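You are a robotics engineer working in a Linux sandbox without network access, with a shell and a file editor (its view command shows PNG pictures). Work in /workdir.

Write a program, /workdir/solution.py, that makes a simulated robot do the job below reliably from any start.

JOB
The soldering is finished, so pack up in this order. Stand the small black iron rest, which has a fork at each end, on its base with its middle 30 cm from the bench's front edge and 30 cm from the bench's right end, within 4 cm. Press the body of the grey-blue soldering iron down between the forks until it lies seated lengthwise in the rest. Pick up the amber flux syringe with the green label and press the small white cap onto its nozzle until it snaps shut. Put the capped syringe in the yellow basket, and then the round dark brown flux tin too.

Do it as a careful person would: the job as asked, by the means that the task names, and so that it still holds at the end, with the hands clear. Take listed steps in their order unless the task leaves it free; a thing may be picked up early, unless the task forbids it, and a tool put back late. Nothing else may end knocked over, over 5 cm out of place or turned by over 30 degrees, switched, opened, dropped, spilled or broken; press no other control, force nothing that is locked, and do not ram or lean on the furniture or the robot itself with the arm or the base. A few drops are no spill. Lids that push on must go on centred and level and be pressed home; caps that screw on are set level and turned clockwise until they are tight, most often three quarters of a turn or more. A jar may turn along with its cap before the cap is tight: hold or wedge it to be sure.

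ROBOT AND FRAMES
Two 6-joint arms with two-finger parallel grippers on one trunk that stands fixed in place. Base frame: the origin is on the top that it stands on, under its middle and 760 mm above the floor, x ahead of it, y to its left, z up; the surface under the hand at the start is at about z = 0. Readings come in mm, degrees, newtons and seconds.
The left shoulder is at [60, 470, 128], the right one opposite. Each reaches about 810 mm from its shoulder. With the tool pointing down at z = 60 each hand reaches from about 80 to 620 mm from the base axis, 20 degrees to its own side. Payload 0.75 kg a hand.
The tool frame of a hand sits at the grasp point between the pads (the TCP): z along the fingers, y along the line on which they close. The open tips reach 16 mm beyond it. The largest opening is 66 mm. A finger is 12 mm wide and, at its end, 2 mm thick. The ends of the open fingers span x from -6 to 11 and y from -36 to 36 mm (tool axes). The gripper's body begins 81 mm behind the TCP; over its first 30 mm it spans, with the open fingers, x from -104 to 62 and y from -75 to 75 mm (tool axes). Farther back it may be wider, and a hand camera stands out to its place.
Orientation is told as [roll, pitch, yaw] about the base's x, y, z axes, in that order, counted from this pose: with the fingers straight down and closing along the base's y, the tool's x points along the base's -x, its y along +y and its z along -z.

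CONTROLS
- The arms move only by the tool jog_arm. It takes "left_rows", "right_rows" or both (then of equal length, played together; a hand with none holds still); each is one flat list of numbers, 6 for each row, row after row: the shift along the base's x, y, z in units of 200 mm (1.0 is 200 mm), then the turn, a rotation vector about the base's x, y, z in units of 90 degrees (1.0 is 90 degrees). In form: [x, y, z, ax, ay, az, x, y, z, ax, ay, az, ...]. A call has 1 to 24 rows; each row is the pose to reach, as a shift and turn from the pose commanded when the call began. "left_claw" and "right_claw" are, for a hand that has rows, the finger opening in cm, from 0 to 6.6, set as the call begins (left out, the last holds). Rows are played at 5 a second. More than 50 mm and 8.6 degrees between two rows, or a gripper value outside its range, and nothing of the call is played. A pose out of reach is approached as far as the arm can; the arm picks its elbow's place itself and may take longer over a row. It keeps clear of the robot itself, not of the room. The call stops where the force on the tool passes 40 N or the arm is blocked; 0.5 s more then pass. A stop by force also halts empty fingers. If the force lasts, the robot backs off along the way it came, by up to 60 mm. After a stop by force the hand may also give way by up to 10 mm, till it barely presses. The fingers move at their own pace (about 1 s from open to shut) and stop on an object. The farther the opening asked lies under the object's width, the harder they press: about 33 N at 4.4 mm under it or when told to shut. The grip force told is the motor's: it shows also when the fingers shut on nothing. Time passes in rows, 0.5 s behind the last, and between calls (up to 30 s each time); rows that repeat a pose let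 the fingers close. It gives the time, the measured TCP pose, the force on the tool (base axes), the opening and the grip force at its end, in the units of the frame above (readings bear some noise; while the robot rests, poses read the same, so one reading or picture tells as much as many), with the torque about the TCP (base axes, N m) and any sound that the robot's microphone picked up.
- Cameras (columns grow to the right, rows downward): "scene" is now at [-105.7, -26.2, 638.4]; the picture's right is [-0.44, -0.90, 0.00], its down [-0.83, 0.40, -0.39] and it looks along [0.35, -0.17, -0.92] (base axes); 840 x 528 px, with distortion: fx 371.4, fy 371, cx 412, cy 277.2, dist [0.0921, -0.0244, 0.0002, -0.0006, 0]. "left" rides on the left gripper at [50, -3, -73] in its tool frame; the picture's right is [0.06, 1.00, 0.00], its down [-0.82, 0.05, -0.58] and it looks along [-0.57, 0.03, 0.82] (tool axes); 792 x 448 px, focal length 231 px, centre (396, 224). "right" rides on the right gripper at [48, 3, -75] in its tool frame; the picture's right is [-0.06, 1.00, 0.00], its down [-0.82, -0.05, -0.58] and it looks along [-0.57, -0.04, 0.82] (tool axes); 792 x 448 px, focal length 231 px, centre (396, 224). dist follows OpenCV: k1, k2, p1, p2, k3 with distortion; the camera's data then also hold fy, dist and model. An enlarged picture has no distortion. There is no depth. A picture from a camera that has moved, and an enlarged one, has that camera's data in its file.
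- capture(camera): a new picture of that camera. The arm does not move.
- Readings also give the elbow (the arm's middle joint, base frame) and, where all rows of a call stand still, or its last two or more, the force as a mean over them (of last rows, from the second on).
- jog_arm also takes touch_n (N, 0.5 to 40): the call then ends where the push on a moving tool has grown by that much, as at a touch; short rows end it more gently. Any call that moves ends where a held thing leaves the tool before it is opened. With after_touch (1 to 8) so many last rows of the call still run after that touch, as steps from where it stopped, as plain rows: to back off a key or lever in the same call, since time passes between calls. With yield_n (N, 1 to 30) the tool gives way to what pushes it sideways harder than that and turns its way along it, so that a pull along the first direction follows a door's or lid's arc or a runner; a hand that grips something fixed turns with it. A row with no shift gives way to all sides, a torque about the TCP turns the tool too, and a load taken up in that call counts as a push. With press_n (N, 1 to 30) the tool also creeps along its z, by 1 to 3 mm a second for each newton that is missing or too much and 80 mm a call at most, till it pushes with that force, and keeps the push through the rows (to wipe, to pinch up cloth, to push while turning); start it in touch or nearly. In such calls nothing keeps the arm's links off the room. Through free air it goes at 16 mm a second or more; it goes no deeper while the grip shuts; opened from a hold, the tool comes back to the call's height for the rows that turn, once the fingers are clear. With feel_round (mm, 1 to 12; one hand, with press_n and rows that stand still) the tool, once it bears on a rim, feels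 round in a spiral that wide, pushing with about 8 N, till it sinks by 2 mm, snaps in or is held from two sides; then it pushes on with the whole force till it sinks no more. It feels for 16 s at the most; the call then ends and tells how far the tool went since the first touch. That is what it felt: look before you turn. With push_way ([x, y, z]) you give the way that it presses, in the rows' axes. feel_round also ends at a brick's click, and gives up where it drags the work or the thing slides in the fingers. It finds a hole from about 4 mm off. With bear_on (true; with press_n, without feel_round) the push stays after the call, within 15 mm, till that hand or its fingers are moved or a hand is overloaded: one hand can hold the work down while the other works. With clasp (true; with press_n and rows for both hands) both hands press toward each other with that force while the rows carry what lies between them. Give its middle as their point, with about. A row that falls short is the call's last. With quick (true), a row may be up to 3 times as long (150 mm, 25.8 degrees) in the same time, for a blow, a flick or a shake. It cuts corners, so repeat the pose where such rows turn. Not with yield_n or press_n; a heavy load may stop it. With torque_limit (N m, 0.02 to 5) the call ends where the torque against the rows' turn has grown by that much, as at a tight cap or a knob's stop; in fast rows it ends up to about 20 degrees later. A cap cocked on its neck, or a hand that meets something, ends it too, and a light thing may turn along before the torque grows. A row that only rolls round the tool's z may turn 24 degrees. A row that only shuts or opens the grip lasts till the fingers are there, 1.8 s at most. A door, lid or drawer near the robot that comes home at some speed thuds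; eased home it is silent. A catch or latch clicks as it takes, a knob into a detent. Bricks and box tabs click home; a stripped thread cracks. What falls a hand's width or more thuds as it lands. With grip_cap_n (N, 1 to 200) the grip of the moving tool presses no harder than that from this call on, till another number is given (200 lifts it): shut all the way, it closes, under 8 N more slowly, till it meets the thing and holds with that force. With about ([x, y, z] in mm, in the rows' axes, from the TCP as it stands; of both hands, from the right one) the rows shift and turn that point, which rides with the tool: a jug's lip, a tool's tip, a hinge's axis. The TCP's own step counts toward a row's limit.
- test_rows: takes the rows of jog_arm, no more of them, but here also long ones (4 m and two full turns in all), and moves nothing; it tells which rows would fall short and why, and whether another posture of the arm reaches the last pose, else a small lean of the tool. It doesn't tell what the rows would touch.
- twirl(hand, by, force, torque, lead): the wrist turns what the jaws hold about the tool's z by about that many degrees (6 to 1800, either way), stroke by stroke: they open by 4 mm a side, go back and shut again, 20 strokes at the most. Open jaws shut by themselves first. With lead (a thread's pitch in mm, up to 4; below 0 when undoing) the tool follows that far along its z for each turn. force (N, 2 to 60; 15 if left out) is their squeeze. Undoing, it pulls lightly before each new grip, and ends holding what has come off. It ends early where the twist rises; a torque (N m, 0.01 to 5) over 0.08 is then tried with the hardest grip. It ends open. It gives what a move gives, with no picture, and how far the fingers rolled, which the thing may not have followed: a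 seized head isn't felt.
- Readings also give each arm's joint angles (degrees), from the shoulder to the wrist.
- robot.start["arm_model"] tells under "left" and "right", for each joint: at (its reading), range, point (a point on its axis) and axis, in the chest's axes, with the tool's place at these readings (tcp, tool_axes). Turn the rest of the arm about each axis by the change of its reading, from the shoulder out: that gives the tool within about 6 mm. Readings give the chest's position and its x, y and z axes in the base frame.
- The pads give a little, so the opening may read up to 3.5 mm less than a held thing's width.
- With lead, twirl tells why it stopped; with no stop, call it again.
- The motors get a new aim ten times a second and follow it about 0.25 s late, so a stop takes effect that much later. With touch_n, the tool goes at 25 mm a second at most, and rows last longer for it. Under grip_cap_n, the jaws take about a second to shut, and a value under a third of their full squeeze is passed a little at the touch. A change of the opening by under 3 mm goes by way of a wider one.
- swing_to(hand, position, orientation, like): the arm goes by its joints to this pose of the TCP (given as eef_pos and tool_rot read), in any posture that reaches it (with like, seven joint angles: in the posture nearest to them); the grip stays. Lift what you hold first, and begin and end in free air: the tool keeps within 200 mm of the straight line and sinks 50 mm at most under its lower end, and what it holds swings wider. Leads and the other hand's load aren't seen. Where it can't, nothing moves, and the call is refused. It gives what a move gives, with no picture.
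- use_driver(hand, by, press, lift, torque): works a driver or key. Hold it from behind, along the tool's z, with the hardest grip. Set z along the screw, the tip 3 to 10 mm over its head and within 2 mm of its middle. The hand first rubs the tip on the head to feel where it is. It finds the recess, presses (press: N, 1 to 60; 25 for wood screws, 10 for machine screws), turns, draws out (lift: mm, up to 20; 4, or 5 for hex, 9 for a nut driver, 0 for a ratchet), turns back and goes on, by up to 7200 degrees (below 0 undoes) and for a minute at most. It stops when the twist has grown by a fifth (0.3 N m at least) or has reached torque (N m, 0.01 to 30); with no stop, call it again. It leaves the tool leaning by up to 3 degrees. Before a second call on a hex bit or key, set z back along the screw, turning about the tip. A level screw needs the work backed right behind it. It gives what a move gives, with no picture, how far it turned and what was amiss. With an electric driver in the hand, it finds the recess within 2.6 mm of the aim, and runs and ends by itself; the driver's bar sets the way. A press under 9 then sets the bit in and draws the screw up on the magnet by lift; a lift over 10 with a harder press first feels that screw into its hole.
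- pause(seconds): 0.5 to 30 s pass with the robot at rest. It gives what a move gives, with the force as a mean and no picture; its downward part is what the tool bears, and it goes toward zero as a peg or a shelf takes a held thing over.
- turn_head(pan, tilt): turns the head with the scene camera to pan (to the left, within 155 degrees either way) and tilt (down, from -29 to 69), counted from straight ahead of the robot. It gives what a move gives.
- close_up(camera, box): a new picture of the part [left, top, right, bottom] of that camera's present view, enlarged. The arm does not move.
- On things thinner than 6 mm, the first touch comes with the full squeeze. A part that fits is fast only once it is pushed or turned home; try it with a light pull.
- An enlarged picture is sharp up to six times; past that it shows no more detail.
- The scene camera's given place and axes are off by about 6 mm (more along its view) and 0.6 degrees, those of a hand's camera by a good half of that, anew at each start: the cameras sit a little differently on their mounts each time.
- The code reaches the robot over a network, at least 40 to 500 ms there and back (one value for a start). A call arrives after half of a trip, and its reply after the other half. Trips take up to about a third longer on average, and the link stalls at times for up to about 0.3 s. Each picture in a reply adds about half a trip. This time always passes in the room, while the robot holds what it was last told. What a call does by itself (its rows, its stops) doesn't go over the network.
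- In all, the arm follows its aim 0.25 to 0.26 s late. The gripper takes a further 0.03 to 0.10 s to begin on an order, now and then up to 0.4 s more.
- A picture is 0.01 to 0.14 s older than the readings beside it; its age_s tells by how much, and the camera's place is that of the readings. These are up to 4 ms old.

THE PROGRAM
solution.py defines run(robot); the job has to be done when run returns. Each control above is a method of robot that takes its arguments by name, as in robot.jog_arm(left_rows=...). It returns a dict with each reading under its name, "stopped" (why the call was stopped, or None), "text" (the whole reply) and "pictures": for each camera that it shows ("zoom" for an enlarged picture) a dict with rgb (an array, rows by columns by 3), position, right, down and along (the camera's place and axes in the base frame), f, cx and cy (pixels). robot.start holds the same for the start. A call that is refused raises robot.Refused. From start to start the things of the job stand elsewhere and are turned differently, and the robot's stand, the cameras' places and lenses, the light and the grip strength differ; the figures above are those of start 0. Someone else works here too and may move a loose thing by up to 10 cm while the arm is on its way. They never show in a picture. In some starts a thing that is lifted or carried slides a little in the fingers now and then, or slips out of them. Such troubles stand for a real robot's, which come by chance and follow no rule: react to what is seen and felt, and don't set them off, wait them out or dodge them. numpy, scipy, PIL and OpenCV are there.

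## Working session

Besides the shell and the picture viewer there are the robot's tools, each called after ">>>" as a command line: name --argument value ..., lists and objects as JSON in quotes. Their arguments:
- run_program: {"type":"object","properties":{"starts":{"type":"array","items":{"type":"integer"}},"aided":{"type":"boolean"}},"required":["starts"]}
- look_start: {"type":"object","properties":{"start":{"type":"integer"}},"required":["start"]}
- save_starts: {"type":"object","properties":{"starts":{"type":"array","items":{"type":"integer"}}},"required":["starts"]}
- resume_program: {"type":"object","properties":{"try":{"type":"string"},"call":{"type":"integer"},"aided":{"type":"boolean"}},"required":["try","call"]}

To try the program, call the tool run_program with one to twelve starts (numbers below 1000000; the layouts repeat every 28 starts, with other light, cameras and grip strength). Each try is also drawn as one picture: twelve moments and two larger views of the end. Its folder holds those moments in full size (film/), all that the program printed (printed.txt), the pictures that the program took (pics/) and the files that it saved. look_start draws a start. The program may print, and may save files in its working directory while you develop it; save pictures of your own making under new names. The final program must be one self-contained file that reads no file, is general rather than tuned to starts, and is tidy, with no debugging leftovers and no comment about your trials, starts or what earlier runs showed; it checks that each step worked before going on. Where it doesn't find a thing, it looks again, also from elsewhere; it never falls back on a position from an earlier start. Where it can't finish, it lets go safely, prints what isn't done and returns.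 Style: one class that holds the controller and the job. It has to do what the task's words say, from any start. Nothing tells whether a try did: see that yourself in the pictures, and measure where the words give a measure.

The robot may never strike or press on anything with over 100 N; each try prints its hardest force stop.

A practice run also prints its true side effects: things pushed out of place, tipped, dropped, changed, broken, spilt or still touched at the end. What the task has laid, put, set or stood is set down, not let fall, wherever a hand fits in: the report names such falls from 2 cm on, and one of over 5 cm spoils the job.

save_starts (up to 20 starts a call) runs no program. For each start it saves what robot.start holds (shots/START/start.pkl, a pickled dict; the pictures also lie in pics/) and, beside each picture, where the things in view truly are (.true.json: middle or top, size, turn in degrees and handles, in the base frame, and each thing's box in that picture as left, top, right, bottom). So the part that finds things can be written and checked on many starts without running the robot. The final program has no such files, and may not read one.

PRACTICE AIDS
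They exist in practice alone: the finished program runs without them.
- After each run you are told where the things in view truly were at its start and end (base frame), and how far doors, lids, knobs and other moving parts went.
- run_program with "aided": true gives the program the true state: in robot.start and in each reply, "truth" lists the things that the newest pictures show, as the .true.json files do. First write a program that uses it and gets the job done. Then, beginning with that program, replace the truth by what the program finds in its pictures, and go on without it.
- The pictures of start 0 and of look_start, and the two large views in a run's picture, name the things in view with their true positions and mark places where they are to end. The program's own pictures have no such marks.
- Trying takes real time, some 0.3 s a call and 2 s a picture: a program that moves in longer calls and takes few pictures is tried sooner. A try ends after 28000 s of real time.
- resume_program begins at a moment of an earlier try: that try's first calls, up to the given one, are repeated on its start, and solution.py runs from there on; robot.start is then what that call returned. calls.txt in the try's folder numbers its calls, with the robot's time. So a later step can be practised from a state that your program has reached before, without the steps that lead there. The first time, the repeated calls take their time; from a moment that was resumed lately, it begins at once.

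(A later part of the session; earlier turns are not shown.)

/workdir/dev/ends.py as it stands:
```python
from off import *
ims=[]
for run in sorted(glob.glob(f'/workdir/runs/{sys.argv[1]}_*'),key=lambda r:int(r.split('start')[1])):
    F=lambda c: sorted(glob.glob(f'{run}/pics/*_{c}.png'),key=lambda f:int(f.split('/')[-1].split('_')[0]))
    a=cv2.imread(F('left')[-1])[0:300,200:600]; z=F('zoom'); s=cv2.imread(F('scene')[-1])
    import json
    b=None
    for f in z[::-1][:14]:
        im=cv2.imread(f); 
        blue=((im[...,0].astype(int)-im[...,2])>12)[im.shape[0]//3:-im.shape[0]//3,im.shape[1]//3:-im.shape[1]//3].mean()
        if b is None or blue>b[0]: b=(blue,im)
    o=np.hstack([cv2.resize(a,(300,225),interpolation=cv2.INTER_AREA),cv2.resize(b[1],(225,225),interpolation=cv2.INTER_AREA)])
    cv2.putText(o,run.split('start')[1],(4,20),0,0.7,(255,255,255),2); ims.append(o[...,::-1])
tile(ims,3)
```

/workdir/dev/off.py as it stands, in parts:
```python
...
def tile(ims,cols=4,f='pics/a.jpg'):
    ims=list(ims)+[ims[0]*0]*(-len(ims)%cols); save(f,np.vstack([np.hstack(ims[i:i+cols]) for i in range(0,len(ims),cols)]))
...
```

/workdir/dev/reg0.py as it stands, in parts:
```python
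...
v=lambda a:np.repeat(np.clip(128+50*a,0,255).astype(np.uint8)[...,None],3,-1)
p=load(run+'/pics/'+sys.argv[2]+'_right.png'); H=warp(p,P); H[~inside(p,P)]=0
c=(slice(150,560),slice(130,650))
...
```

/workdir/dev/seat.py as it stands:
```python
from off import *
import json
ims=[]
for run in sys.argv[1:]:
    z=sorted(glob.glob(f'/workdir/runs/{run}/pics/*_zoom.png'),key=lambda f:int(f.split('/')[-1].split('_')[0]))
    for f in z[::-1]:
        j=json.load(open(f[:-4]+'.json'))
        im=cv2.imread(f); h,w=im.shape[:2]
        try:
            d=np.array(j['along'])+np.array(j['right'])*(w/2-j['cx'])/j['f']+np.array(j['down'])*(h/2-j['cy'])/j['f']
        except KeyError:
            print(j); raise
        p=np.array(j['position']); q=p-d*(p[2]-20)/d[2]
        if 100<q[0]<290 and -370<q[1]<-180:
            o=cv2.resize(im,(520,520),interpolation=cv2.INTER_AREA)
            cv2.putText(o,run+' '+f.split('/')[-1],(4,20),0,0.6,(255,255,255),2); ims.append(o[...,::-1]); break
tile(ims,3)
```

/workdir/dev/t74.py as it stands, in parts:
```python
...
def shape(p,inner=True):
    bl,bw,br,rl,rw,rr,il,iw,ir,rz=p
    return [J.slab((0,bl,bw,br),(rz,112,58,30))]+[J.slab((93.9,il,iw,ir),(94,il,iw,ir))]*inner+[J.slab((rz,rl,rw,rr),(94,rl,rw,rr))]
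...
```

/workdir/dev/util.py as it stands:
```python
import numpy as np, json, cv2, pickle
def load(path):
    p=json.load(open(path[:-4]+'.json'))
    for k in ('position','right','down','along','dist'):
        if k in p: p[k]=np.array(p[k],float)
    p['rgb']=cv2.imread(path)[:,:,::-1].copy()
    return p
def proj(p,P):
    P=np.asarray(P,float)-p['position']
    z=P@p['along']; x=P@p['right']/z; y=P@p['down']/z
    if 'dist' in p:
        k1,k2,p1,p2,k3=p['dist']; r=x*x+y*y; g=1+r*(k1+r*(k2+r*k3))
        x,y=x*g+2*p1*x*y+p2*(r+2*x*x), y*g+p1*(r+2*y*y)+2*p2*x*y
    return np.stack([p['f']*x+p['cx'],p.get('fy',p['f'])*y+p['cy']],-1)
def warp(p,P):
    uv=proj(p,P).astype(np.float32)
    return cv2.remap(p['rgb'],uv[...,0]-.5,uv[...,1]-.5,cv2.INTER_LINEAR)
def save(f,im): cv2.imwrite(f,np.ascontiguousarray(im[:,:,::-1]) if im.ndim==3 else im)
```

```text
truly, at the start (base frame, mm): soldering iron rest middle [302.0, -125.0, 14.0], turned 67.0 degrees; cordless soldering iron middle [110.0, -303.0, 9.0], turned -90.0 degrees; iron rest top [304.0, -119.0, 18.0], turned 67.0 degrees; flux syringe middle [121.0, -166.0, 9.0], turned -81.0 degrees; yellow basket middle [275.0, 120.0, 47.0], turned -90.0 degrees; burnt flux tin middle [2.0, -105.0, 5.0], turned 147.0 degrees; yellow tester screwdriver middle [408.0, 471.0, 9.0], turned 40.0 degrees; power bank button middle [364.0, -395.0, 19.0], slid to -0.0 (shut 0.0, open 2.0); green precision screwdriver middle [475.0, 421.0, 10.0], turned -6.0 degrees; charging board middle [280.0, -370.0, 3.0], turned -90.0 degrees; yellow precision screwdriver middle [471.0, 465.0, 10.0], turned -156.0 degrees; black SIM tray middle [461.0, 480.0, 3.0], turned 118.0 degrees; thin grey flex strip middle [470.0, 400.0, 3.0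], turned -16.0 degrees; blue rear housing middle [426.0, 590.0, 10.0], turned 48.0 degrees; silver SIM tray middle [512.0, 437.0, 3.0], turned -134.0 degrees; blue repair mat middle [499.0, 473.0, 5.0], turned -90.0 degrees
truly, at the end (base frame, mm): soldering iron rest middle [234.0, -218.0, 14.0], turned 68.0 degrees; repair bench top [294.0, 117.0, 0.0], turned -90.0 degrees; cordless soldering iron middle [239.0, -208.0, 27.0], turned 68.0 degrees; iron rest top [236.0, -212.0, 18.0], turned 68.0 degrees; flux syringe middle [270.0, 149.0, 37.0], turned -172.0 degrees; yellow basket middle [274.0, 120.0, 47.0], turned -90.0 degrees; burnt flux tin middle [278.0, 188.0, 29.0], turned 6.0 degrees; soldering iron power button middle [213.0, -271.0, 36.0], slid to -0.0 (shut 0.0, open 2.0); charging board middle [280.0, -370.0, 3.0], turned -90.0 degrees; red opened phone middle [260.0, 300.0, 4.0], turned 0.0 degrees; long tweezers middle [294.0, 196.0, 98.0], turned -92.0 degrees; syringe cap middle [231.0, 153.0, 68.0], turned -90.0 degrees; dark rubber block middle [276.0, 115.0, 101.0], turned -87.0 degrees; yellow tester screwdriver middle [408.0, 471.0, 9.0], turned 40.0 degrees; blue pry tool middle [252.0, 144.0, 9.0], turned -85.0 degrees; charger power button middle [427.0, -282.0, 25.0], slid to -0.0 (shut 0.0, open 2.0)
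truly, parts that move: power bank button slides from 0 (shut) to 2 (open) mm: -0 at the start, -0 to -0 on the way, -0 at the end; soldering iron power button slides from 0 (shut) to 2 (open) mm: -0 at the start, -0 to -0 on the way, -0 at the end; hot plate dial turns from -50 (shut) to 50 (open) degrees: -50 at the start, -50 to -50 on the way, -50 at the end; charger power button slides from 0 (shut) to 2 (open) mm: -0 at the start, -0 to -0 on the way, -0 at the end; charger lid turns from 0 (shut) to 105 (open) degrees: -0 at the start, -0 to -0 on the way, -0 at the end; right phone screw turns from 0 (shut) to 1080 (open) degrees: 1080 at the start, 1080 to 1080 on the way, 1080 at the end; hot plate power button slides from 0 (shut) to 2 (open) mm: -0 at the start, -0 to -0 on the way, -0 at the end
Looking again, because the rest is not where it was

start 244: the program ran to its end; ended at 603 s after 282 calls; force stops 0; side effects: none; picture: runs/050_start244/film.png
truly, at the start (base frame, mm): soldering iron rest middle [260.0, -164.0, 14.0], turned 89.0 degrees; cordless soldering iron middle [-29.0, -330.0, 9.0], turned 162.0 degrees; iron rest top [260.0, -158.0, 18.0], turned 89.0 degrees; flux syringe middle [71.0, -216.0, 9.0], turned -81.0 degrees; yellow basket middle [225.0, 70.0, 47.0], turned -90.0 degrees; burnt flux tin middle [-46.0, -128.0, 5.0], turned 50.0 degrees; charger power button middle [377.0, -332.0, 25.0], slid to -0.0 (shut 0.0, open 2.0); yellow precision screwdriver middle [421.0, 415.0, 10.0], turned -156.0 degrees; black SIM tray middle [411.0, 430.0, 3.0], turned 118.0 degrees; blue rear housing middle [376.0, 540.0, 10.0], turned 48.0 degrees; black and silver mid-frame middle [450.0, 519.0, 5.0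], turned -26.0 degrees; power bank button middle [314.0, -445.0, 19.0], slid to -0.0 (shut 0.0, open 2.0); yellow tester screwdriver middle [358.0, 421.0, 9.0], turned 40.0 degrees; green precision screwdriver middle [425.0, 371.0, 10.0], turned -6.0 degrees; charger lid middle [436.0, -299.0, 33.0], turned to -0.0 degrees (shut 0.0, open 105.0); blue repair mat middle [449.0, 423.0, 5.0], turned -90.0 degrees
truly, at the end (base frame, mm): soldering iron rest middle [189.0, -272.0, 14.0], turned 118.0 degrees; repair bench top [244.0, 67.0, 0.0], turned -90.0 degrees; cordless soldering iron middle [183.0, -260.0, 28.0], turned 118.0 degrees; iron rest top [186.0, -266.0, 18.0], turned 118.0 degrees; flux syringe middle [218.0, 137.0, 38.0], turned -168.0 degrees; yellow basket middle [225.0, 70.0, 47.0], turned -90.0 degrees; burnt flux tin middle [231.0, 100.0, 30.0], turned -161.0 degrees; soldering iron power button middle [222.0, -316.0, 28.0], slid to -0.0 (shut 0.0, open 2.0); charging board middle [230.0, -420.0, 3.0], turned -90.0 degrees; power bank button middle [314.0, -445.0, 19.0], slid to -0.0 (shut 0.0, open 2.0); yellow tester screwdriver middle [358.0, 421.0, 9.0], turned 40.0 degrees; red opened phone middle [210.0, 250.0, 4.0], turned 0.0 degrees; charger power button middle [377.0, -332.0, 25.0], slid to -0.0 (shut 0.0, open 2.0); long tweezers middle [244.0, 146.0, 98.0], turned -92.0 degrees; green precision screwdriver middle [425.0, 371.0, 10.0], turned -6.0 degrees; wireless power bank middle [395.0, -420.0, 9.0], turned -90.0 degrees
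truly, parts that move: charger power button slides from 0 (shut) to 2 (open) mm: -0 at the start, -0 to -0 on the way, -0 at the end; power bank button slides from 0 (shut) to 2 (open) mm: -0 at the start, -0 to -0 on the way, -0 at the end; charger lid turns from 0 (shut) to 105 (open) degrees: -0 at the start, -0 to -0 on the way, -0 at the end; soldering iron power button slides from 0 (shut) to 2 (open) mm: -0 at the start, -0 to -0 on the way, -0 at the end; hot plate dial turns from -50 (shut) to 50 (open) degrees: -50 at the start, -50 to -50 on the way, -50 at the end; left phone screw turns from 0 (shut) to 1080 (open) degrees: 1080 at the start, 1080 to 1080 on the way, 1080 at the end
Looking again, because the load of the right hand has slipped

start 245: the program ran to its end; ended at 489 s after 229 calls; force stops 0; side effects: none; picture: runs/050_start245/film.png
truly, at the start (base frame, mm): soldering iron rest middle [317.0, -93.0, 14.0], turned 64.0 degrees; repair bench top [294.0, 118.0, 0.0], turned -90.0 degrees; cordless soldering iron middle [0.0, -248.0, 9.0], turned -122.0 degrees; iron rest top [320.0, -88.0, 18.0], turned 64.0 degrees; flux syringe middle [121.0, -166.0, 9.0], turned -81.0 degrees; yellow basket middle [274.0, 120.0, 47.0], turned -90.0 degrees; burnt flux tin middle [37.0, 106.0, 5.0], turned -52.0 degrees; yellow tester screwdriver middle [408.0, 471.0, 9.0], turned 40.0 degrees; charger power button middle [427.0, -282.0, 25.0], slid to -0.0 (shut 0.0, open 2.0); power bank button middle [364.0, -395.0, 19.0], slid to -0.0 (shut 0.0, open 2.0); green precision screwdriver middle [475.0, 421.0, 10.0], turned -6.0 degrees; yellow precision screwdriver middle [471.0, 465.0, 10.0], turned -156.0 degrees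; black SIM tray middle [461.0, 480.0, 3.0], turned 118.0 degrees; charging board middle [280.0, -370.0, 3.0], turned -90.0 degrees; thin grey flex strip middle [470.0, 400.0, 3.0], turned -16.0 degrees; charger lid middle [487.0, -249.0, 33.0], turned to -0.0 degrees (shut 0.0, open 105.0)
truly, at the end (base frame, mm): soldering iron rest middle [232.0, -222.0, 14.0], turned 64.0 degrees; repair bench top [294.0, 118.0, 0.0], turned -90.0 degrees; cordless soldering iron middle [236.0, -214.0, 27.0], turned 64.0 degrees; iron rest top [235.0, -217.0, 18.0], turned 64.0 degrees; flux syringe middle [271.0, 149.0, 14.0], turned 150.0 degrees; yellow basket middle [274.0, 120.0, 47.0], turned -90.0 degrees; burnt flux tin middle [278.0, 197.0, 30.0], turned 12.0 degrees; soldering iron power button middle [206.0, -274.0, 36.0], slid to -0.0 (shut 0.0, open 2.0); charging board middle [280.0, -370.0, 3.0], turned -90.0 degrees; red opened phone middle [260.0, 300.0, 4.0], turned 0.0 degrees; long tweezers middle [294.0, 196.0, 98.0], turned -92.0 degrees; yellow tester screwdriver middle [408.0, 471.0, 9.0], turned 40.0 degrees; dark rubber block middle [277.0, 115.0, 101.0], turned -88.0 degrees; blue pry tool middle [241.0, 147.0, 9.0], turned -95.0 degrees; charger power button middle [427.0, -282.0, 25.0], slid to -0.0 (shut 0.0, open 2.0); wireless power bank middle [445.0, -370.0, 9.0], turned -90.0 degrees
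truly, parts that move: charger power button slides from 0 (shut) to 2 (open) mm: -0 at the start, -0 to -0 on the way, -0 at the end; power bank button slides from 0 (shut) to 2 (open) mm: -0 at the start, -0 to -0 on the way, -0 at the end; charger lid turns from 0 (shut) to 105 (open) degrees: -0 at the start, -0 to -0 on the way, -0 at the end; left phone screw turns from 0 (shut) to 1080 (open) degrees: 1080 at the start, 1080 to 1080 on the way, 1080 at the end; soldering iron power button slides from 0 (shut) to 2 (open) mm: -0 at the start, -0 to -0 on the way, -0 at the end; hot plate dial turns from -50 (shut) to 50 (open) degrees: -50 at the start, -50 to -50 on the way, -50 at the end; hot plate power button slides from 0 (shut) to 2 (open) mm: -0 at the start, -0 to -0 on the way, -0 at the end

start 246: the program ran to its end; ended at 762 s after 339 calls; force stops 0; side effects: none; picture: runs/050_start246/film.png
truly, at the start (base frame, mm): soldering iron rest middle [359.0, -136.0, 14.0], turned 21.0 degrees; repair bench top [294.0, 118.0, 0.0], turned -90.0 degrees; cordless soldering iron middle [5.0, -213.0, 9.0], turned 118.0 degrees; iron rest top [365.0, -134.0, 18.0], turned 21.0 degrees; flux syringe middle [121.0, -166.0, 9.0], turned -81.0 degrees; yellow basket middle [274.0, 120.0, 47.0], turned -90.0 degrees; burnt flux tin middle [96.0, 23.0, 5.0], turned -73.0 degrees; yellow tester screwdriver middle [408.0, 471.0, 9.0], turned 40.0 degrees; charger power button middle [427.0, -282.0, 25.0], slid to -0.0 (shut 0.0, open 2.0); power bank button middle [364.0, -395.0, 19.0], slid to -0.0 (shut 0.0, open 2.0); charging board middle [280.0, -370.0, 3.0], turned -90.0 degrees; green precision screwdriver middle [475.0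, 421.0, 10.0], turned -6.0 degrees; black SIM tray middle [461.0, 480.0, 3.0], turned 118.0 degrees; blue rear housing middle [426.0, 590.0, 10.0], turned 48.0 degrees; charger lid middle [487.0, -249.0, 33.0], turned to -0.0 degrees (shut 0.0, open 105.0); long tweezers middle [294.0, 196.0, 98.0], turned -92.0 degrees
truly, at the end (base frame, mm): soldering iron rest middle [236.0, -223.0, 14.0], turned 22.0 degrees; repair bench top [294.0, 118.0, 0.0], turned -90.0 degrees; cordless soldering iron middle [243.0, -220.0, 27.0], turned 22.0 degrees; iron rest top [241.0, -220.0, 18.0], turned 22.0 degrees; flux syringe middle [273.0, 152.0, 14.0], turned 147.0 degrees; yellow basket middle [274.0, 120.0, 47.0], turned -90.0 degrees; burnt flux tin middle [272.0, 165.0, 25.0], turned 23.0 degrees; red opened phone middle [260.0, 300.0, 4.0], turned 0.0 degrees; charging board middle [280.0, -370.0, 3.0], turned -90.0 degrees; soldering iron power button middle [181.0, -245.0, 36.0], slid to -0.0 (shut 0.0, open 2.0); long tweezers middle [294.0, 196.0, 98.0], turned -92.0 degrees; yellow tester screwdriver middle [408.0, 471.0, 9.0], turned 40.0 degrees; dark rubber block middle [277.0, 115.0, 101.0], turned -87.0 degrees; blue pry tool middle [241.0, 146.0, 9.0], turned -95.0 degrees; charger power button middle [427.0, -282.0, 25.0], slid to -0.0 (shut 0.0, open 2.0); wireless power bank middle [445.0, -370.0, 9.0], turned -90.0 degrees
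truly, parts that move: charger power button slides from 0 (shut) to 2 (open) mm: -0 at the start, -0 to -0 on the way, -0 at the end; power bank button slides from 0 (shut) to 2 (open) mm: -0 at the start, -0 to -0 on the way, -0 at the end; charger lid turns from 0 (shut) to 105 (open) degrees: -0 at the start, -0 to -0 on the way, -0 at the end; right phone screw turns from 0 (shut) to 1080 (open) degrees: 1080 at the start, 1080 to 1080 on the way, 1080 at the end; soldering iron power button slides from 0 (shut) to 2 (open) mm: -0 at the start, -0 to -0 on the way, -0 at the end; hot plate dial turns from -50 (shut) to 50 (open) degrees: -50 at the start, -50 to -50 on the way, -50 at the end; hot plate power button slides from 0 (shut) to 2 (open) mm: -0 at the start, -0 to -0 on the way, -0 at the end
Looking again, because the load of the left hand has slipped
Looking again, because the right arm was stopped in row 1 (left hand): the held thing left the tool; the commanded pose is now the measured one
Looking again, because the left arm was stopped in row 6 (left hand): the held thing left the tool; the commanded pose is now the measured one

start 247: the program ran to its end; ended at 737 s after 380 calls; force stops 0; side effects: none; picture: runs/050_start247/film.png
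truly, at the start (base frame, mm): soldering iron rest middle [307.0, -160.0, 14.0], turned 115.0 degrees; cordless soldering iron middle [66.0, -293.0, 9.0], turned 0.0 degrees; iron rest top [305.0, -154.0, 18.0], turned 115.0 degrees; flux syringe middle [121.0, -216.0, 9.0], turned -81.0 degrees; yellow basket middle [275.0, 70.0, 47.0], turned -90.0 degrees; burnt flux tin middle [18.0, -113.0, 5.0], turned -63.0 degrees; yellow tester screwdriver middle [408.0, 421.0, 9.0], turned 40.0 degrees; power bank button middle [364.0, -445.0, 19.0], slid to -0.0 (shut 0.0, open 2.0); blue rear housing middle [426.0, 540.0, 10.0], turned 48.0 degrees; charging board middle [280.0, -420.0, 3.0], turned -90.0 degrees; black SIM tray middle [461.0, 430.0, 3.0], turned 118.0 degrees; yellow precision screwdriver middle [471.0, 415.0, 10.0], turned -156.0 degrees; green precision screwdriver middle [475.0, 371.0, 10.0], turned -6.0 degrees; black and silver mid-frame middle [500.0, 519.0, 5.0], turned -26.0 degrees; charger power button middle [427.0, -332.0, 25.0], slid to -0.0 (shut 0.0, open 2.0); blue repair mat middle [499.0, 423.0, 5.0], turned -90.0 degrees
truly, at the end (base frame, mm): soldering iron rest middle [236.0, -273.0, 14.0], turned 116.0 degrees; repair bench top [294.0, 67.0, 0.0], turned -90.0 degrees; cordless soldering iron middle [231.0, -261.0, 27.0], turned 115.0 degrees; iron rest top [233.0, -267.0, 18.0], turned 116.0 degrees; flux syringe middle [270.0, 104.0, 37.0], turned 169.0 degrees; yellow basket middle [274.0, 70.0, 47.0], turned -90.0 degrees; burnt flux tin middle [280.0, 138.0, 29.0], turned 174.0 degrees; charging board middle [280.0, -420.0, 3.0], turned -90.0 degrees; red opened phone middle [260.0, 250.0, 4.0], turned 0.0 degrees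; power bank button middle [364.0, -445.0, 19.0], slid to -0.0 (shut 0.0, open 2.0); yellow tester screwdriver middle [408.0, 421.0, 9.0], turned 40.0 degrees; long tweezers middle [294.0, 146.0, 98.0], turned -92.0 degrees; charger power button middle [427.0, -332.0, 25.0], slid to -0.0 (shut 0.0, open 2.0); syringe cap middle [232.0, 112.0, 67.0], turned -98.0 degrees; wireless power bank middle [445.0, -420.0, 9.0], turned -90.0 degrees; green precision screwdriver middle [475.0, 371.0, 10.0], turned -6.0 degrees
truly, parts that move: power bank button slides from 0 (shut) to 2 (open) mm: -0 at the start, -0 to -0 on the way, -0 at the end; charger power button slides from 0 (shut) to 2 (open) mm: -0 at the start, -0 to -0 on the way, -0 at the end; soldering iron power button slides from 0 (shut) to 2 (open) mm: -0 at the start, -0 to -0 on the way, -0 at the end; hot plate dial turns from -50 (shut) to 50 (open) degrees: -50 at the start, -50 to -50 on the way, -50 at the end; charger lid turns from 0 (shut) to 105 (open) degrees: -0 at the start, -0 to -0 on the way, -0 at the end; hot plate power button slides from 0 (shut) to 2 (open) mm: -0 at the start, -0 to -0 on the way, -0 at the end; left phone screw turns from 0 (shut) to 1080 (open) degrees: 1080 at the start, 1080 to 1080 on the way, 1080 at the end; right phone screw turns from 0 (shut) to 1080 (open) degrees: 1080 at the start, 1080 to 1080 on the way, 1080 at the end
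Looking again, because the iron is not where it was
Looking again, because the iron has not gone between the forks
Looking again, because the right arm was stopped in row 8 (right hand): the held thing left the tool; the commanded pose is now the measured one
Looking again, because the iron is not where it was
```

```bash
cd /workdir; cat src/p5*.py
```

```text
    # ------------------------------------------------------------------ picking up and setting down

    def grips(self, name, pitches=(0, 7, -7, 15, -15), leans=(0,), shifts=(0,), lifts=(0,)):
        """Hand poses in a thing's own frame that take it off the bench; they pitch about their closing line."""
        xs, z, yaws = GRIPS[name]
        yaws = [yaw for yaw in yaws if yaw % 90 == 0 or self.rolls[name] % 180 == 0]
        return [self.pointing_down((x + shift, 0, z + lift), yaw, pitch) @ self.frame(turn=(lean, 0, 0))
                for lean, lift, pitch, shift, x, yaw in product(leans, lifts, pitches, shifts, xs, yaws)]

    def over_grip(self, name, grip, height=0):
        """The hand's pose that high over a grip on a thing, such that the open fingers stay off the bench."""
        pose, bench = self.places[name] @ grip, np.clip(self.lowest(self.places[name], self.shapes[name]), 0, 3)
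        return self.raised(pose, height + max(0, bench + 1.2 - self.lowest(pose, self.fingers(OPENING[name]))))

    def stations(self, hand, name, loads, *skip):
        """A function that gives the stations of a hand that comes down to a pose to take or leave a thing."""
        obstacles, parts = self.obstacles(hand, name, *skip), self.hand_shape(OPENING[name], loads)
        return lambda pose: [(hand, self.raised(pose, height), parts, obstacles) for height in (0, HOVER)]

    def choose_grip(self, hand, name, grips, least=0.1, skip=()):
        """The grip that leaves a hand the most room, given that idle hands will make way; or None."""
        stations = self.stations(hand, name, {}, *skip, *(each for each in SIDE if not self.loads[each]))
        return self.easiest(((grip, stations(self.over_grip(name, grip))) for grip in grips), least)

    def measure_fallen(self, name, view):
        """Fit a thing that may lie on its side, or on another thing; the view in which it was found helps with that."""
        pose, sighting = self.places[name], self.sightings.pop(name)
        if name == 'cap':
            return self.measure_any_way(name, pose, self.enlarge(view, name, pose), 3)
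        if self.gap(pose, self.shapes[name], self.obstacles(name, *SIDE)) > 3:
            turned = pose @ self.frame(turn=(90, 0, 0))
            return self.measure(name, self.raised(turned, -self.lowest(turned, self.shapes[name])), view, 3)
        ray = (sighting['pose'] - pose)[:3, 3]
        rolls = {'iron': (0, 30, -30, 60, -60, 90), 'syringe': (0, 90)}.get(name, (0, 15, -15))
        guesses = [self.frame(ray * height / ray[2]) @ pose @ self.frame(turn=(0, pitch, 0))
                   @ self.frame(turn=(roll, 0, 0))
                   for height, pitch, roll in product((2, 10, 18, 26), (0, 10, -10), rolls)]
        for spread in ((3, 3, 3, 8, 4, 4), (2, 2, 2, 4, 2, 2)):
            fits = [self.fit(self.shapes[name], guess, [sighting, view], spread, self.scenery(*self.places))
                    for guess in guesses]
            guesses = [pose for pose, _ in sorted(fits, key=lambda found: -found[1])[:5]]
        pose, quality = self.fit(self.shapes[name], guesses[0], [view], np.ones(6), self.scenery(name))
        return pose, quality * (self.lowest(pose, self.shapes[name]) > -4)

    def remeasure(self, name, view):
        """Measure a thing from close by, and see that it is still there; if the cap is not, it may have tumbled."""
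        rise = 1 if view['placed'] and name != 'rest' else 3
        pose, quality = self.measure(name, self.places[name], view, 3, rise, 0.3)
        if name in self.sightings and name in WIDTH and (quality < NEAR_FIT[name] + 0.1 or name in self.dropped):
            fallen, better = self.measure_fallen(name, view)
            pose, quality = self.best([(pose, quality), (fallen, better + (0.05 if name in self.dropped else -0.05))])
        if name == 'cap' and quality <= NEAR_FIT[name]:
            self.dropped.add(name)
        self.require(quality > NEAR_FIT[name], f'the {name} is not where it was')
        self.sightings.pop(name, None)
        self.note_place(name, pose)

    def pinches_tin(self, hand):
        return 'tin' in self.loads[hand] and self.gripped[hand] == TIN_THICKNESS

    def measure_load(self, name, view):
        """Measure a load, which may have slid or pivoted, in the hand that took the view; say if that worked.

        A pose in which less of the load's outline would show counts for less.
        """
        hand = view['camera']
        pose, screens = self.pose(hand), self.scenery(name)
        parts = self.moved(self.loads[hand][name], self.shapes[name])
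        pivots = (0,) if self.pinches_tin(hand) else (0, -15, 15)
        spread, slips = (3, 1.5, 2, 2, 4, 2), product((0, -7, 7), (0, 4), pivots)
        if name == 'cap':
            spread, slips = (2, 1.5, 1, 0, 0, 0), [(0, 0, 0)]
        fits = [self.fit(parts, pose @ self.frame((x, 0, z), (0, turn, 0)), [view], spread, screens)
                for x, z, turn in slips]
        shown = [1 + len(self.outline(parts, seen, view, screens)[0]) for seen, _ in fits]
        slid, better = self.best((seen, quality * min(1, count / shown[0]))
                                 for (seen, quality), count in zip(fits, shown))
        seen, quality = self.best([fits[0], (slid, better - 0.1)])
        if quality > 0.35:
            self.loads[hand][name] = inv(pose) @ seen @ self.loads[hand][name]
        return quality > 0.35

    def check_load(self, name, view):
        self.require(self.measure_load(name, view), f'the {name} is not in the hand as it was')

    def grasp(self, hand, name, pose, width):
        """Shut the fingers on a thing at a pose; it is their load if they meet this width, even in a stopped call."""
        opening = self.opening(hand)
        try:
            self.set_claw(hand, 0)
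        finally:
            if abs(self.opening(hand) - width) < 5.5:
                self.loads[hand][name], self.gripped[hand] = inv(self.pose(hand)) @ pose, width
                self.places.pop(name, None)
                self.dropped.discard(name)
            else:
                self.set_claw(hand, opening)
        self.require(self.loads[hand], f'the {hand} hand missed its grip')

    def approach(self, hand, name, grip, height):
        """Bring a hand that high over a grip, with an idle hand out of its way, and measure the thing from there."""
        for other in SIDE:
            if other != hand and not self.loads[other]:
                self.park(other)
        self.set_claw(hand, OPENING[name])
        self.travel(hand, self.over_grip(name, grip, height))
        self.remeasure(name, self.look(hand))

    def pick(self, hand, name, grip):
        """Take a thing off the bench with a grip, and see how it lies in the hand."""
        self.approach(hand, name, grip, HOVER)
        self.settle(hand, self.over_grip(name, grip, CARRY), 2.5)
        self.remeasure(name, self.look(hand))
        self.settle(hand, self.over_grip(name, grip), (2, 2, 0.9))
        self.grasp(hand, name, self.places[name], WIDTH[name])
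        self.slide(hand, self.raised(self.pose(hand), CARRY))
        if name == 'iron':
            self.roll_shape(name, 90 * (self.opening(hand) < IRON_HEIGHT + 0.7) - self.rolls[name])
        view = self.look(hand)
        self.check_load(name, view)
        self.review([view, self.look_round(*SEARCH_VIEWS[0])])

    def aim(self, hand, name, goal, height=0):
        """The pose at which a hand holds its load that high over a goal."""
        return self.raised(goal, height) @ inv(self.loads[hand][name])

    def set_down(self, hand, name, goal):
        """Carry a load to a pose on the bench and let it touch there; by feel, if the load cannot be measured."""
        self.travel(hand, self.aim(hand, name, goal, CARRY))
        if self.measure_load(name, self.look(hand)):
            self.settle(hand, self.aim(hand, name, goal, 8), 3)
            self.slide(hand, self.aim(hand, name, goal, -1), 4)
            self.press(hand, 2)
        else:
            self.feel(hand, 2, push_way=[0, 0, -1])

    def let_go(self, hand, name, sink=0):
        """Open the hand, lift it off its load, which has that far to sink, and see that the load stays."""
        self.places[name] = self.raised(self.held(hand, name), -sink)
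        self.loads[hand].clear()
        self.set_claw(hand, OPENING[name])
        self.back_off(hand, self.raised(self.pose(hand), HOVER))
        self.remeasure(name, self.look(hand))

    def lay_aside(self, hand, taker='right', grips=()):
        """Lay what a hand holds on a free spot near by, where the taker can use one of the grips, if any are given."""
        for name in list(self.loads[hand]):
            own, takers = self.stations(hand, name, self.loads[hand]), self.stations(taker, name, {}, hand)
            upright = self.pointing_down((0, 0, 0), self.heading(self.pose(hand)))
            heading = self.heading(upright @ self.loads[hand][name])
            spots, sink = self.spots(50, self.pose(hand)), 0 if name == 'cap' else 2
            goals = (self.frame(spot + (0, 0, LOOKS[name][0] + sink + 1), (0, 0, heading + turn))
                     for turns in (TURNS[:13], TURNS[13:]) for spot in spots for turn in turns)
            goal = self.easiest((goal, own(self.aim(hand, name, goal)) + further)
                                for goal in goals for further in [takers(goal @ grip) for grip in grips] or [[]])
            self.require(goal is not None, f'there is no room to lay the {name} down')
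            self.set_down(hand, name, goal)
            self.let_go(hand, name, sink)
            self.park(hand)

    def take(self, hand, name, grips):
        """Take a thing with the best of these grips."""
        self.make_handy(hand, name, grips)
        grip = self.choose_grip(hand, name, grips)
        self.require(grip is not None, f'there is no way to take the {name}')
        self.pick(hand, name, grip)

    def spare_grip(self, name):
        """A free hand and a grip with which it can move a thing, at worst brushing the job's other things; or None."""
        grips = self.grips(name, TURNS[:7], *SPARE_GRIPS[name])
        for skip, hand in product(((), WIDTH), (hand for hand in SIDE if not self.loads[hand])):
            grip = self.choose_grip(hand, name, grips, 0.2, skip)
            if grip is not None:
                return hand, name, grip
        return None

    def make_handy(self, taker, name, grips):
        """Find a thing, see from above how it lies if it fell, and move it if the taker lacks room for the grips."""
        self.seek(name)
        if name in self.dropped and name in self.sightings and (spare := self.spare_grip(name)):
            self.approach(*spare, HOVER + CARRY)
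        if self.choose_grip(taker, name, grips, 0.4) is None and (spare := self.spare_grip(name)):
            self.pick(*spare)
            self.lay_aside(spare[0], taker, [grip for grip in grips if np.isclose(grip[2, 2], grips[0][2, 2])])

    def hand_over(self, name, grips, width):
        """Pass a thing from the right hand to the left, which takes it across that width with one of the grips."""
        giver, laden = self.hand_shape(OPENING[name], {}), self.hand_shape(OPENING[name], self.loads['right'])
        taker, obstacles, pairs = self.hand_shape(width + PLAY, {}), self.obstacles(*SIDE), []
        for grip in grips:
            other = self.loads['right'][name] @ grip
            if self.gap(other, taker, self.skin(giver)) > SAFE_GAP / 2:
                between = np.eye(4)
                turn, _ = Rotation.align_vectors([(0, 0, 1), other[:3, 2]], [(1, 0, 1), (-1, 0, 1)])
                between[:3, :3] = turn.as_matrix()
                pairs.append((grip, inv(between), inv(between) @ other))

        def options():
            spots = self.spots(40, self.frame((150, 0, 0)))[:150:2]
            for height, spot, yaw in product((40, 70, 100, 150), spots, range(0, 181, 20)):
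                middle = self.pointing_down(spot + (0, 0, height), yaw)
                for grip, right, left in ((grip, middle @ right, middle @ left) for grip, right, left in pairs):
                    yield (grip, right), [('left', left, taker, obstacles), ('right', right, laden, obstacles),
                                          ('left', self.backed(left), taker, obstacles),
                                          ('right', self.backed(right), giver, obstacles)]

        plan = self.easiest(self.nearest_first(options()))
        self.require(plan, f'there is no room to hand the {name} over')
        grip, pose = plan
        self.set_claw('left', width + PLAY)
        self.travel('right', pose)
        self.travel('left', self.backed(self.held('right', name) @ grip))
        self.check_load(name, self.look('right'))
        self.look('left')
        self.settle('left', self.held('right', name) @ grip, 1.5)
        self.grasp('left', name, self.pose('left') @ inv(grip), width)
        self.loads['right'].clear()
        self.set_claw('right', OPENING[name])
        self.back_off('right', self.backed(self.pose('right')))
        self.park('right')
```

```bash
cd /workdir; cp solution.py old/final_049.py; python dev/ends.py 050 && cp pics/a.jpg pics/b.jpg; python dev/seat.py 050_start244 050_start246 050_start247
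```

```text
(no output)
```

View /workdir/pics/b.jpg

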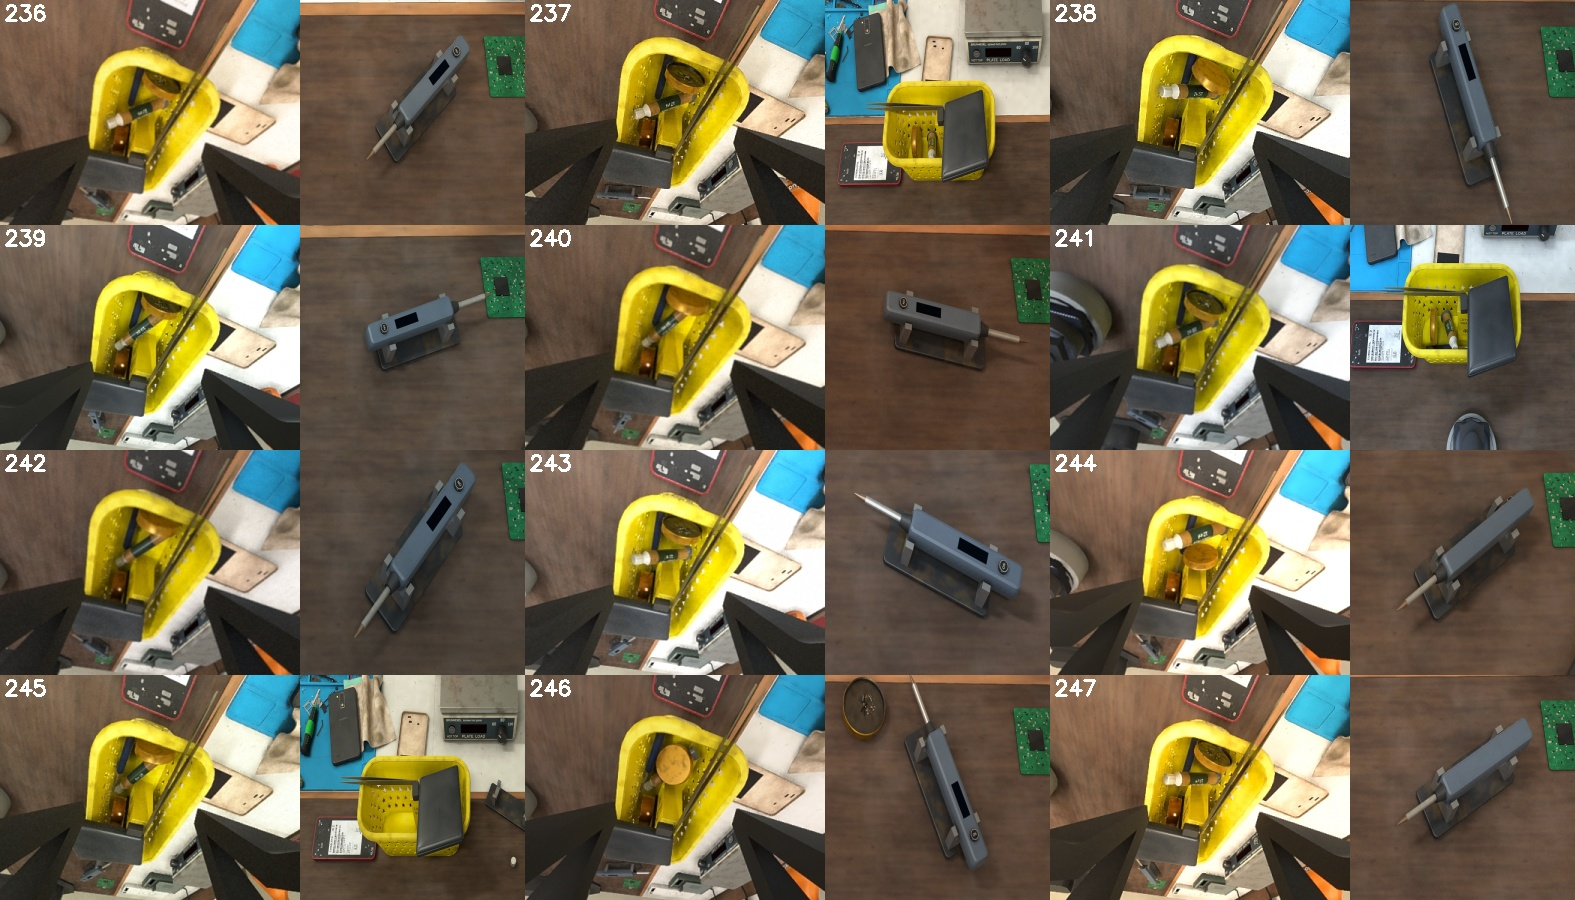

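View /workdir/pics/a.jpg

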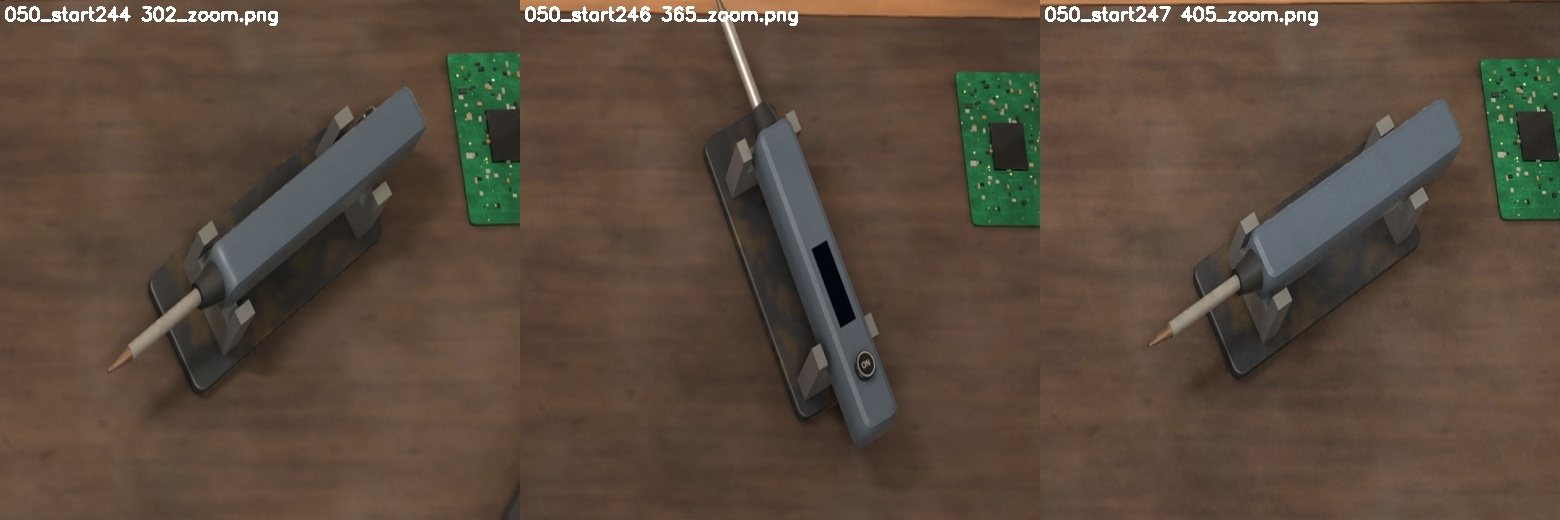

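View /workdir/runs/050_start246/film.png

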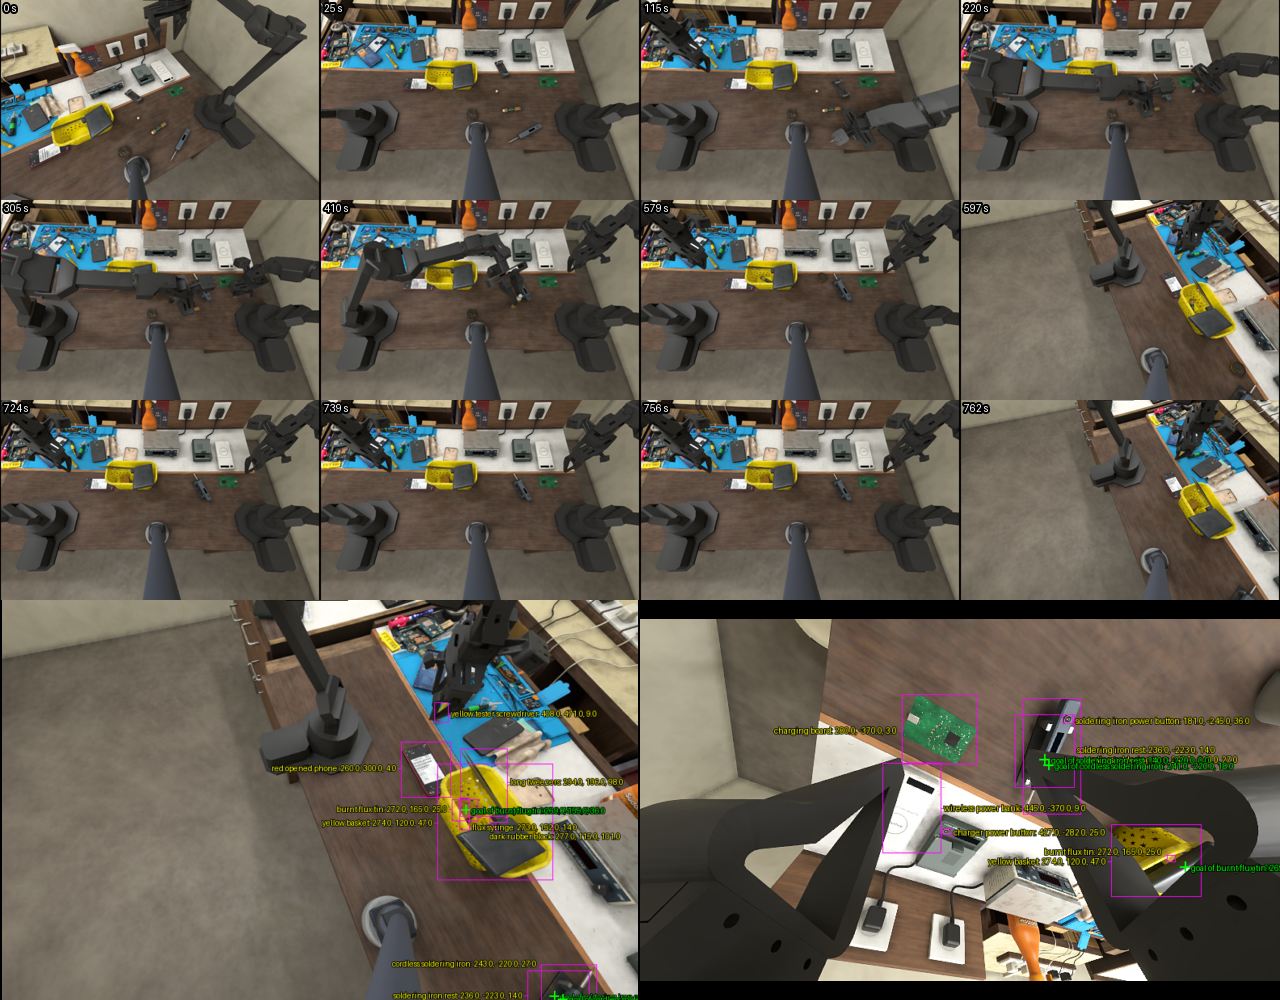

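```bash
cd /workdir && cat dev/v.py; for r in 050_start247 049_start227; do echo $r; ls runs/$r/pics | grep 'right.png' | sed 's/_right.png//' | tr '\n' ' '; echo; done; ls runs/050_start247/film; sed -n 55,190p runs/050_start247/calls.txt | awk '{printf "%s:%d:%s ", $1, $2, substr($4,1,3)}'
```

```text
from off import *
ims=[]
for a in sys.argv[2:]:
    run,ns=a.split(':')
    for n in map(int,ns.split(',')):
        J,v=at(run,n); print(run,n,v['camera'],J.opening('left'),J.opening('right'),J.state['right_grasp_force'])
        im=v['rgb'].astype(np.uint8); s=min(594/im.shape[1],336/im.shape[0]); im=cv2.resize(im,None,fx=s,fy=s,interpolation=cv2.INTER_AREA); o=np.zeros((336,594,3),np.uint8); o[:im.shape[0],:im.shape[1]]=im; ims.append(o)
tile(ims,int(sys.argv[1]))
050_start247
000 038 042 045 050 053 062 068 072 077 080 089 095 120 122 127 133 136 148 156 175 177 182 208 213 232 235 237 242 246 251 262 263 267 269 274 306 310 349 351 355 364 
049_start227
000 038 042 045 050 053 062 066 069 074 102 106 109 114 117 121 133 141 160 162 167 193 196 199 203 206 214 218 220 225 229 231 241 242 245 247 254 287 290 328 354 357 361 370 
00_0s.png
01_86s.png
02_228s.png
03_247s.png
04_300s.png
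05_329s.png
06_439s.png
07_577s.png
08_713s.png
09_715s.png
10_731s.png
11_737s.png
55:83:cap 56:85:jog 57:91:jog 58:93:jog 59:93:cap 60:96:jog 61:98:jog 62:98:cap 63:100:jog 64:102:jog 65:104:jog 66:104:cap 67:105:cap 68:109:jog 69:109:cap 70:112:jog 71:114:jog 72:116:jog 73:118:jog 74:119:jog 75:122:jog 76:122:cap 77:128:jog 78:129:jog 79:130:jog 80:134:jog 81:134:cap 82:137:jog 83:138:jog 84:142:jog 85:142:cap 86:143:clo 87:144:cap 88:144:clo 89:144:cap 90:145:clo 91:146:cap 92:146:clo 93:146:cap 94:146:clo 95:146:cap 96:149:clo 97:150:cap 98:150:clo 99:150:cap 100:150:clo 101:151:jog 102:157:jog 103:158:jog 104:158:cap 105:161:jog 106:161:cap 107:163:jog 108:165:jog 109:167:jog 110:167:cap 111:169:cap 112:172:jog 113:177:jog 114:181:jog 115:181:cap 116:185:jog 117:187:jog 118:187:cap 119:191:jog 120:192:jog 121:194:jog 122:196:jog 123:198:jog 124:201:jog 125:204:jog 126:206:jog 127:208:jog 128:208:cap 129:212:jog 130:214:jog 131:216:jog 132:217:jog 133:219:jog 134:221:jog 135:221:cap 136:227:jog 137:227:cap 138:229:clo 139:229:cap 140:229:clo 141:229:cap 142:230:clo 143:230:cap 144:230:clo 145:230:cap 146:233:clo 147:233:cap 148:234:clo 149:234:cap 150:234:clo 151:235:jog 152:241:jog 153:241:cap 154:243:jog 155:244:cap 156:246:jog 157:248:jog 158:250:jog 159:250:cap 160:252:cap 161:254:jog 162:256:jog 163:258:jog 164:261:jog 165:266:jog 166:266:cap 167:267:clo 168:268:cap 169:268:clo 170:268:cap 171:269:clo 172:269:cap 173:269:clo 174:270:cap 175:270:clo 176:270:cap 177:273:clo 178:273:cap 179:274:clo 180:274:cap 181:274:clo 182:277:jog 183:282:jog 184:282:cap 185:284:jog 186:289:jog 187:292:jog 188:292:cap 189:295:jog 190:299:jog 
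```

```bash
cd /workdir && cat > dev/pv.py <<'E'
from off import *
ims=[]
for a in sys.argv[2:]:
    run,ns=a.split(':')
    for n in map(int,ns.split(',')):
        f=sorted(glob.glob(f'/workdir/runs/{run}/pics/{n:03d}_*.png'))[-1]; im=cv2.imread(f)
        if 'right' in f or 'left' in f: im=im[20:448,146:646]
        s=min(390/im.shape[1],334/im.shape[0]); im=cv2.resize(im,None,fx=s,fy=s,interpolation=cv2.INTER_AREA); o=np.zeros((334,390,3),np.uint8); o[:im.shape[0],:im.shape[1]]=im[:334,:390]
        cv2.putText(o,f'{run[9:]}:{n}',(4,20),0,0.6,(255,255,255),2); ims.append(o[...,::-1])
tile(ims,int(sys.argv[1]))
E
python dev/pv.py 4 050_start247:77,80,89,95,120,122,127,133,136,148,156,175,177,182,208,213
```

```text
(no output)
```

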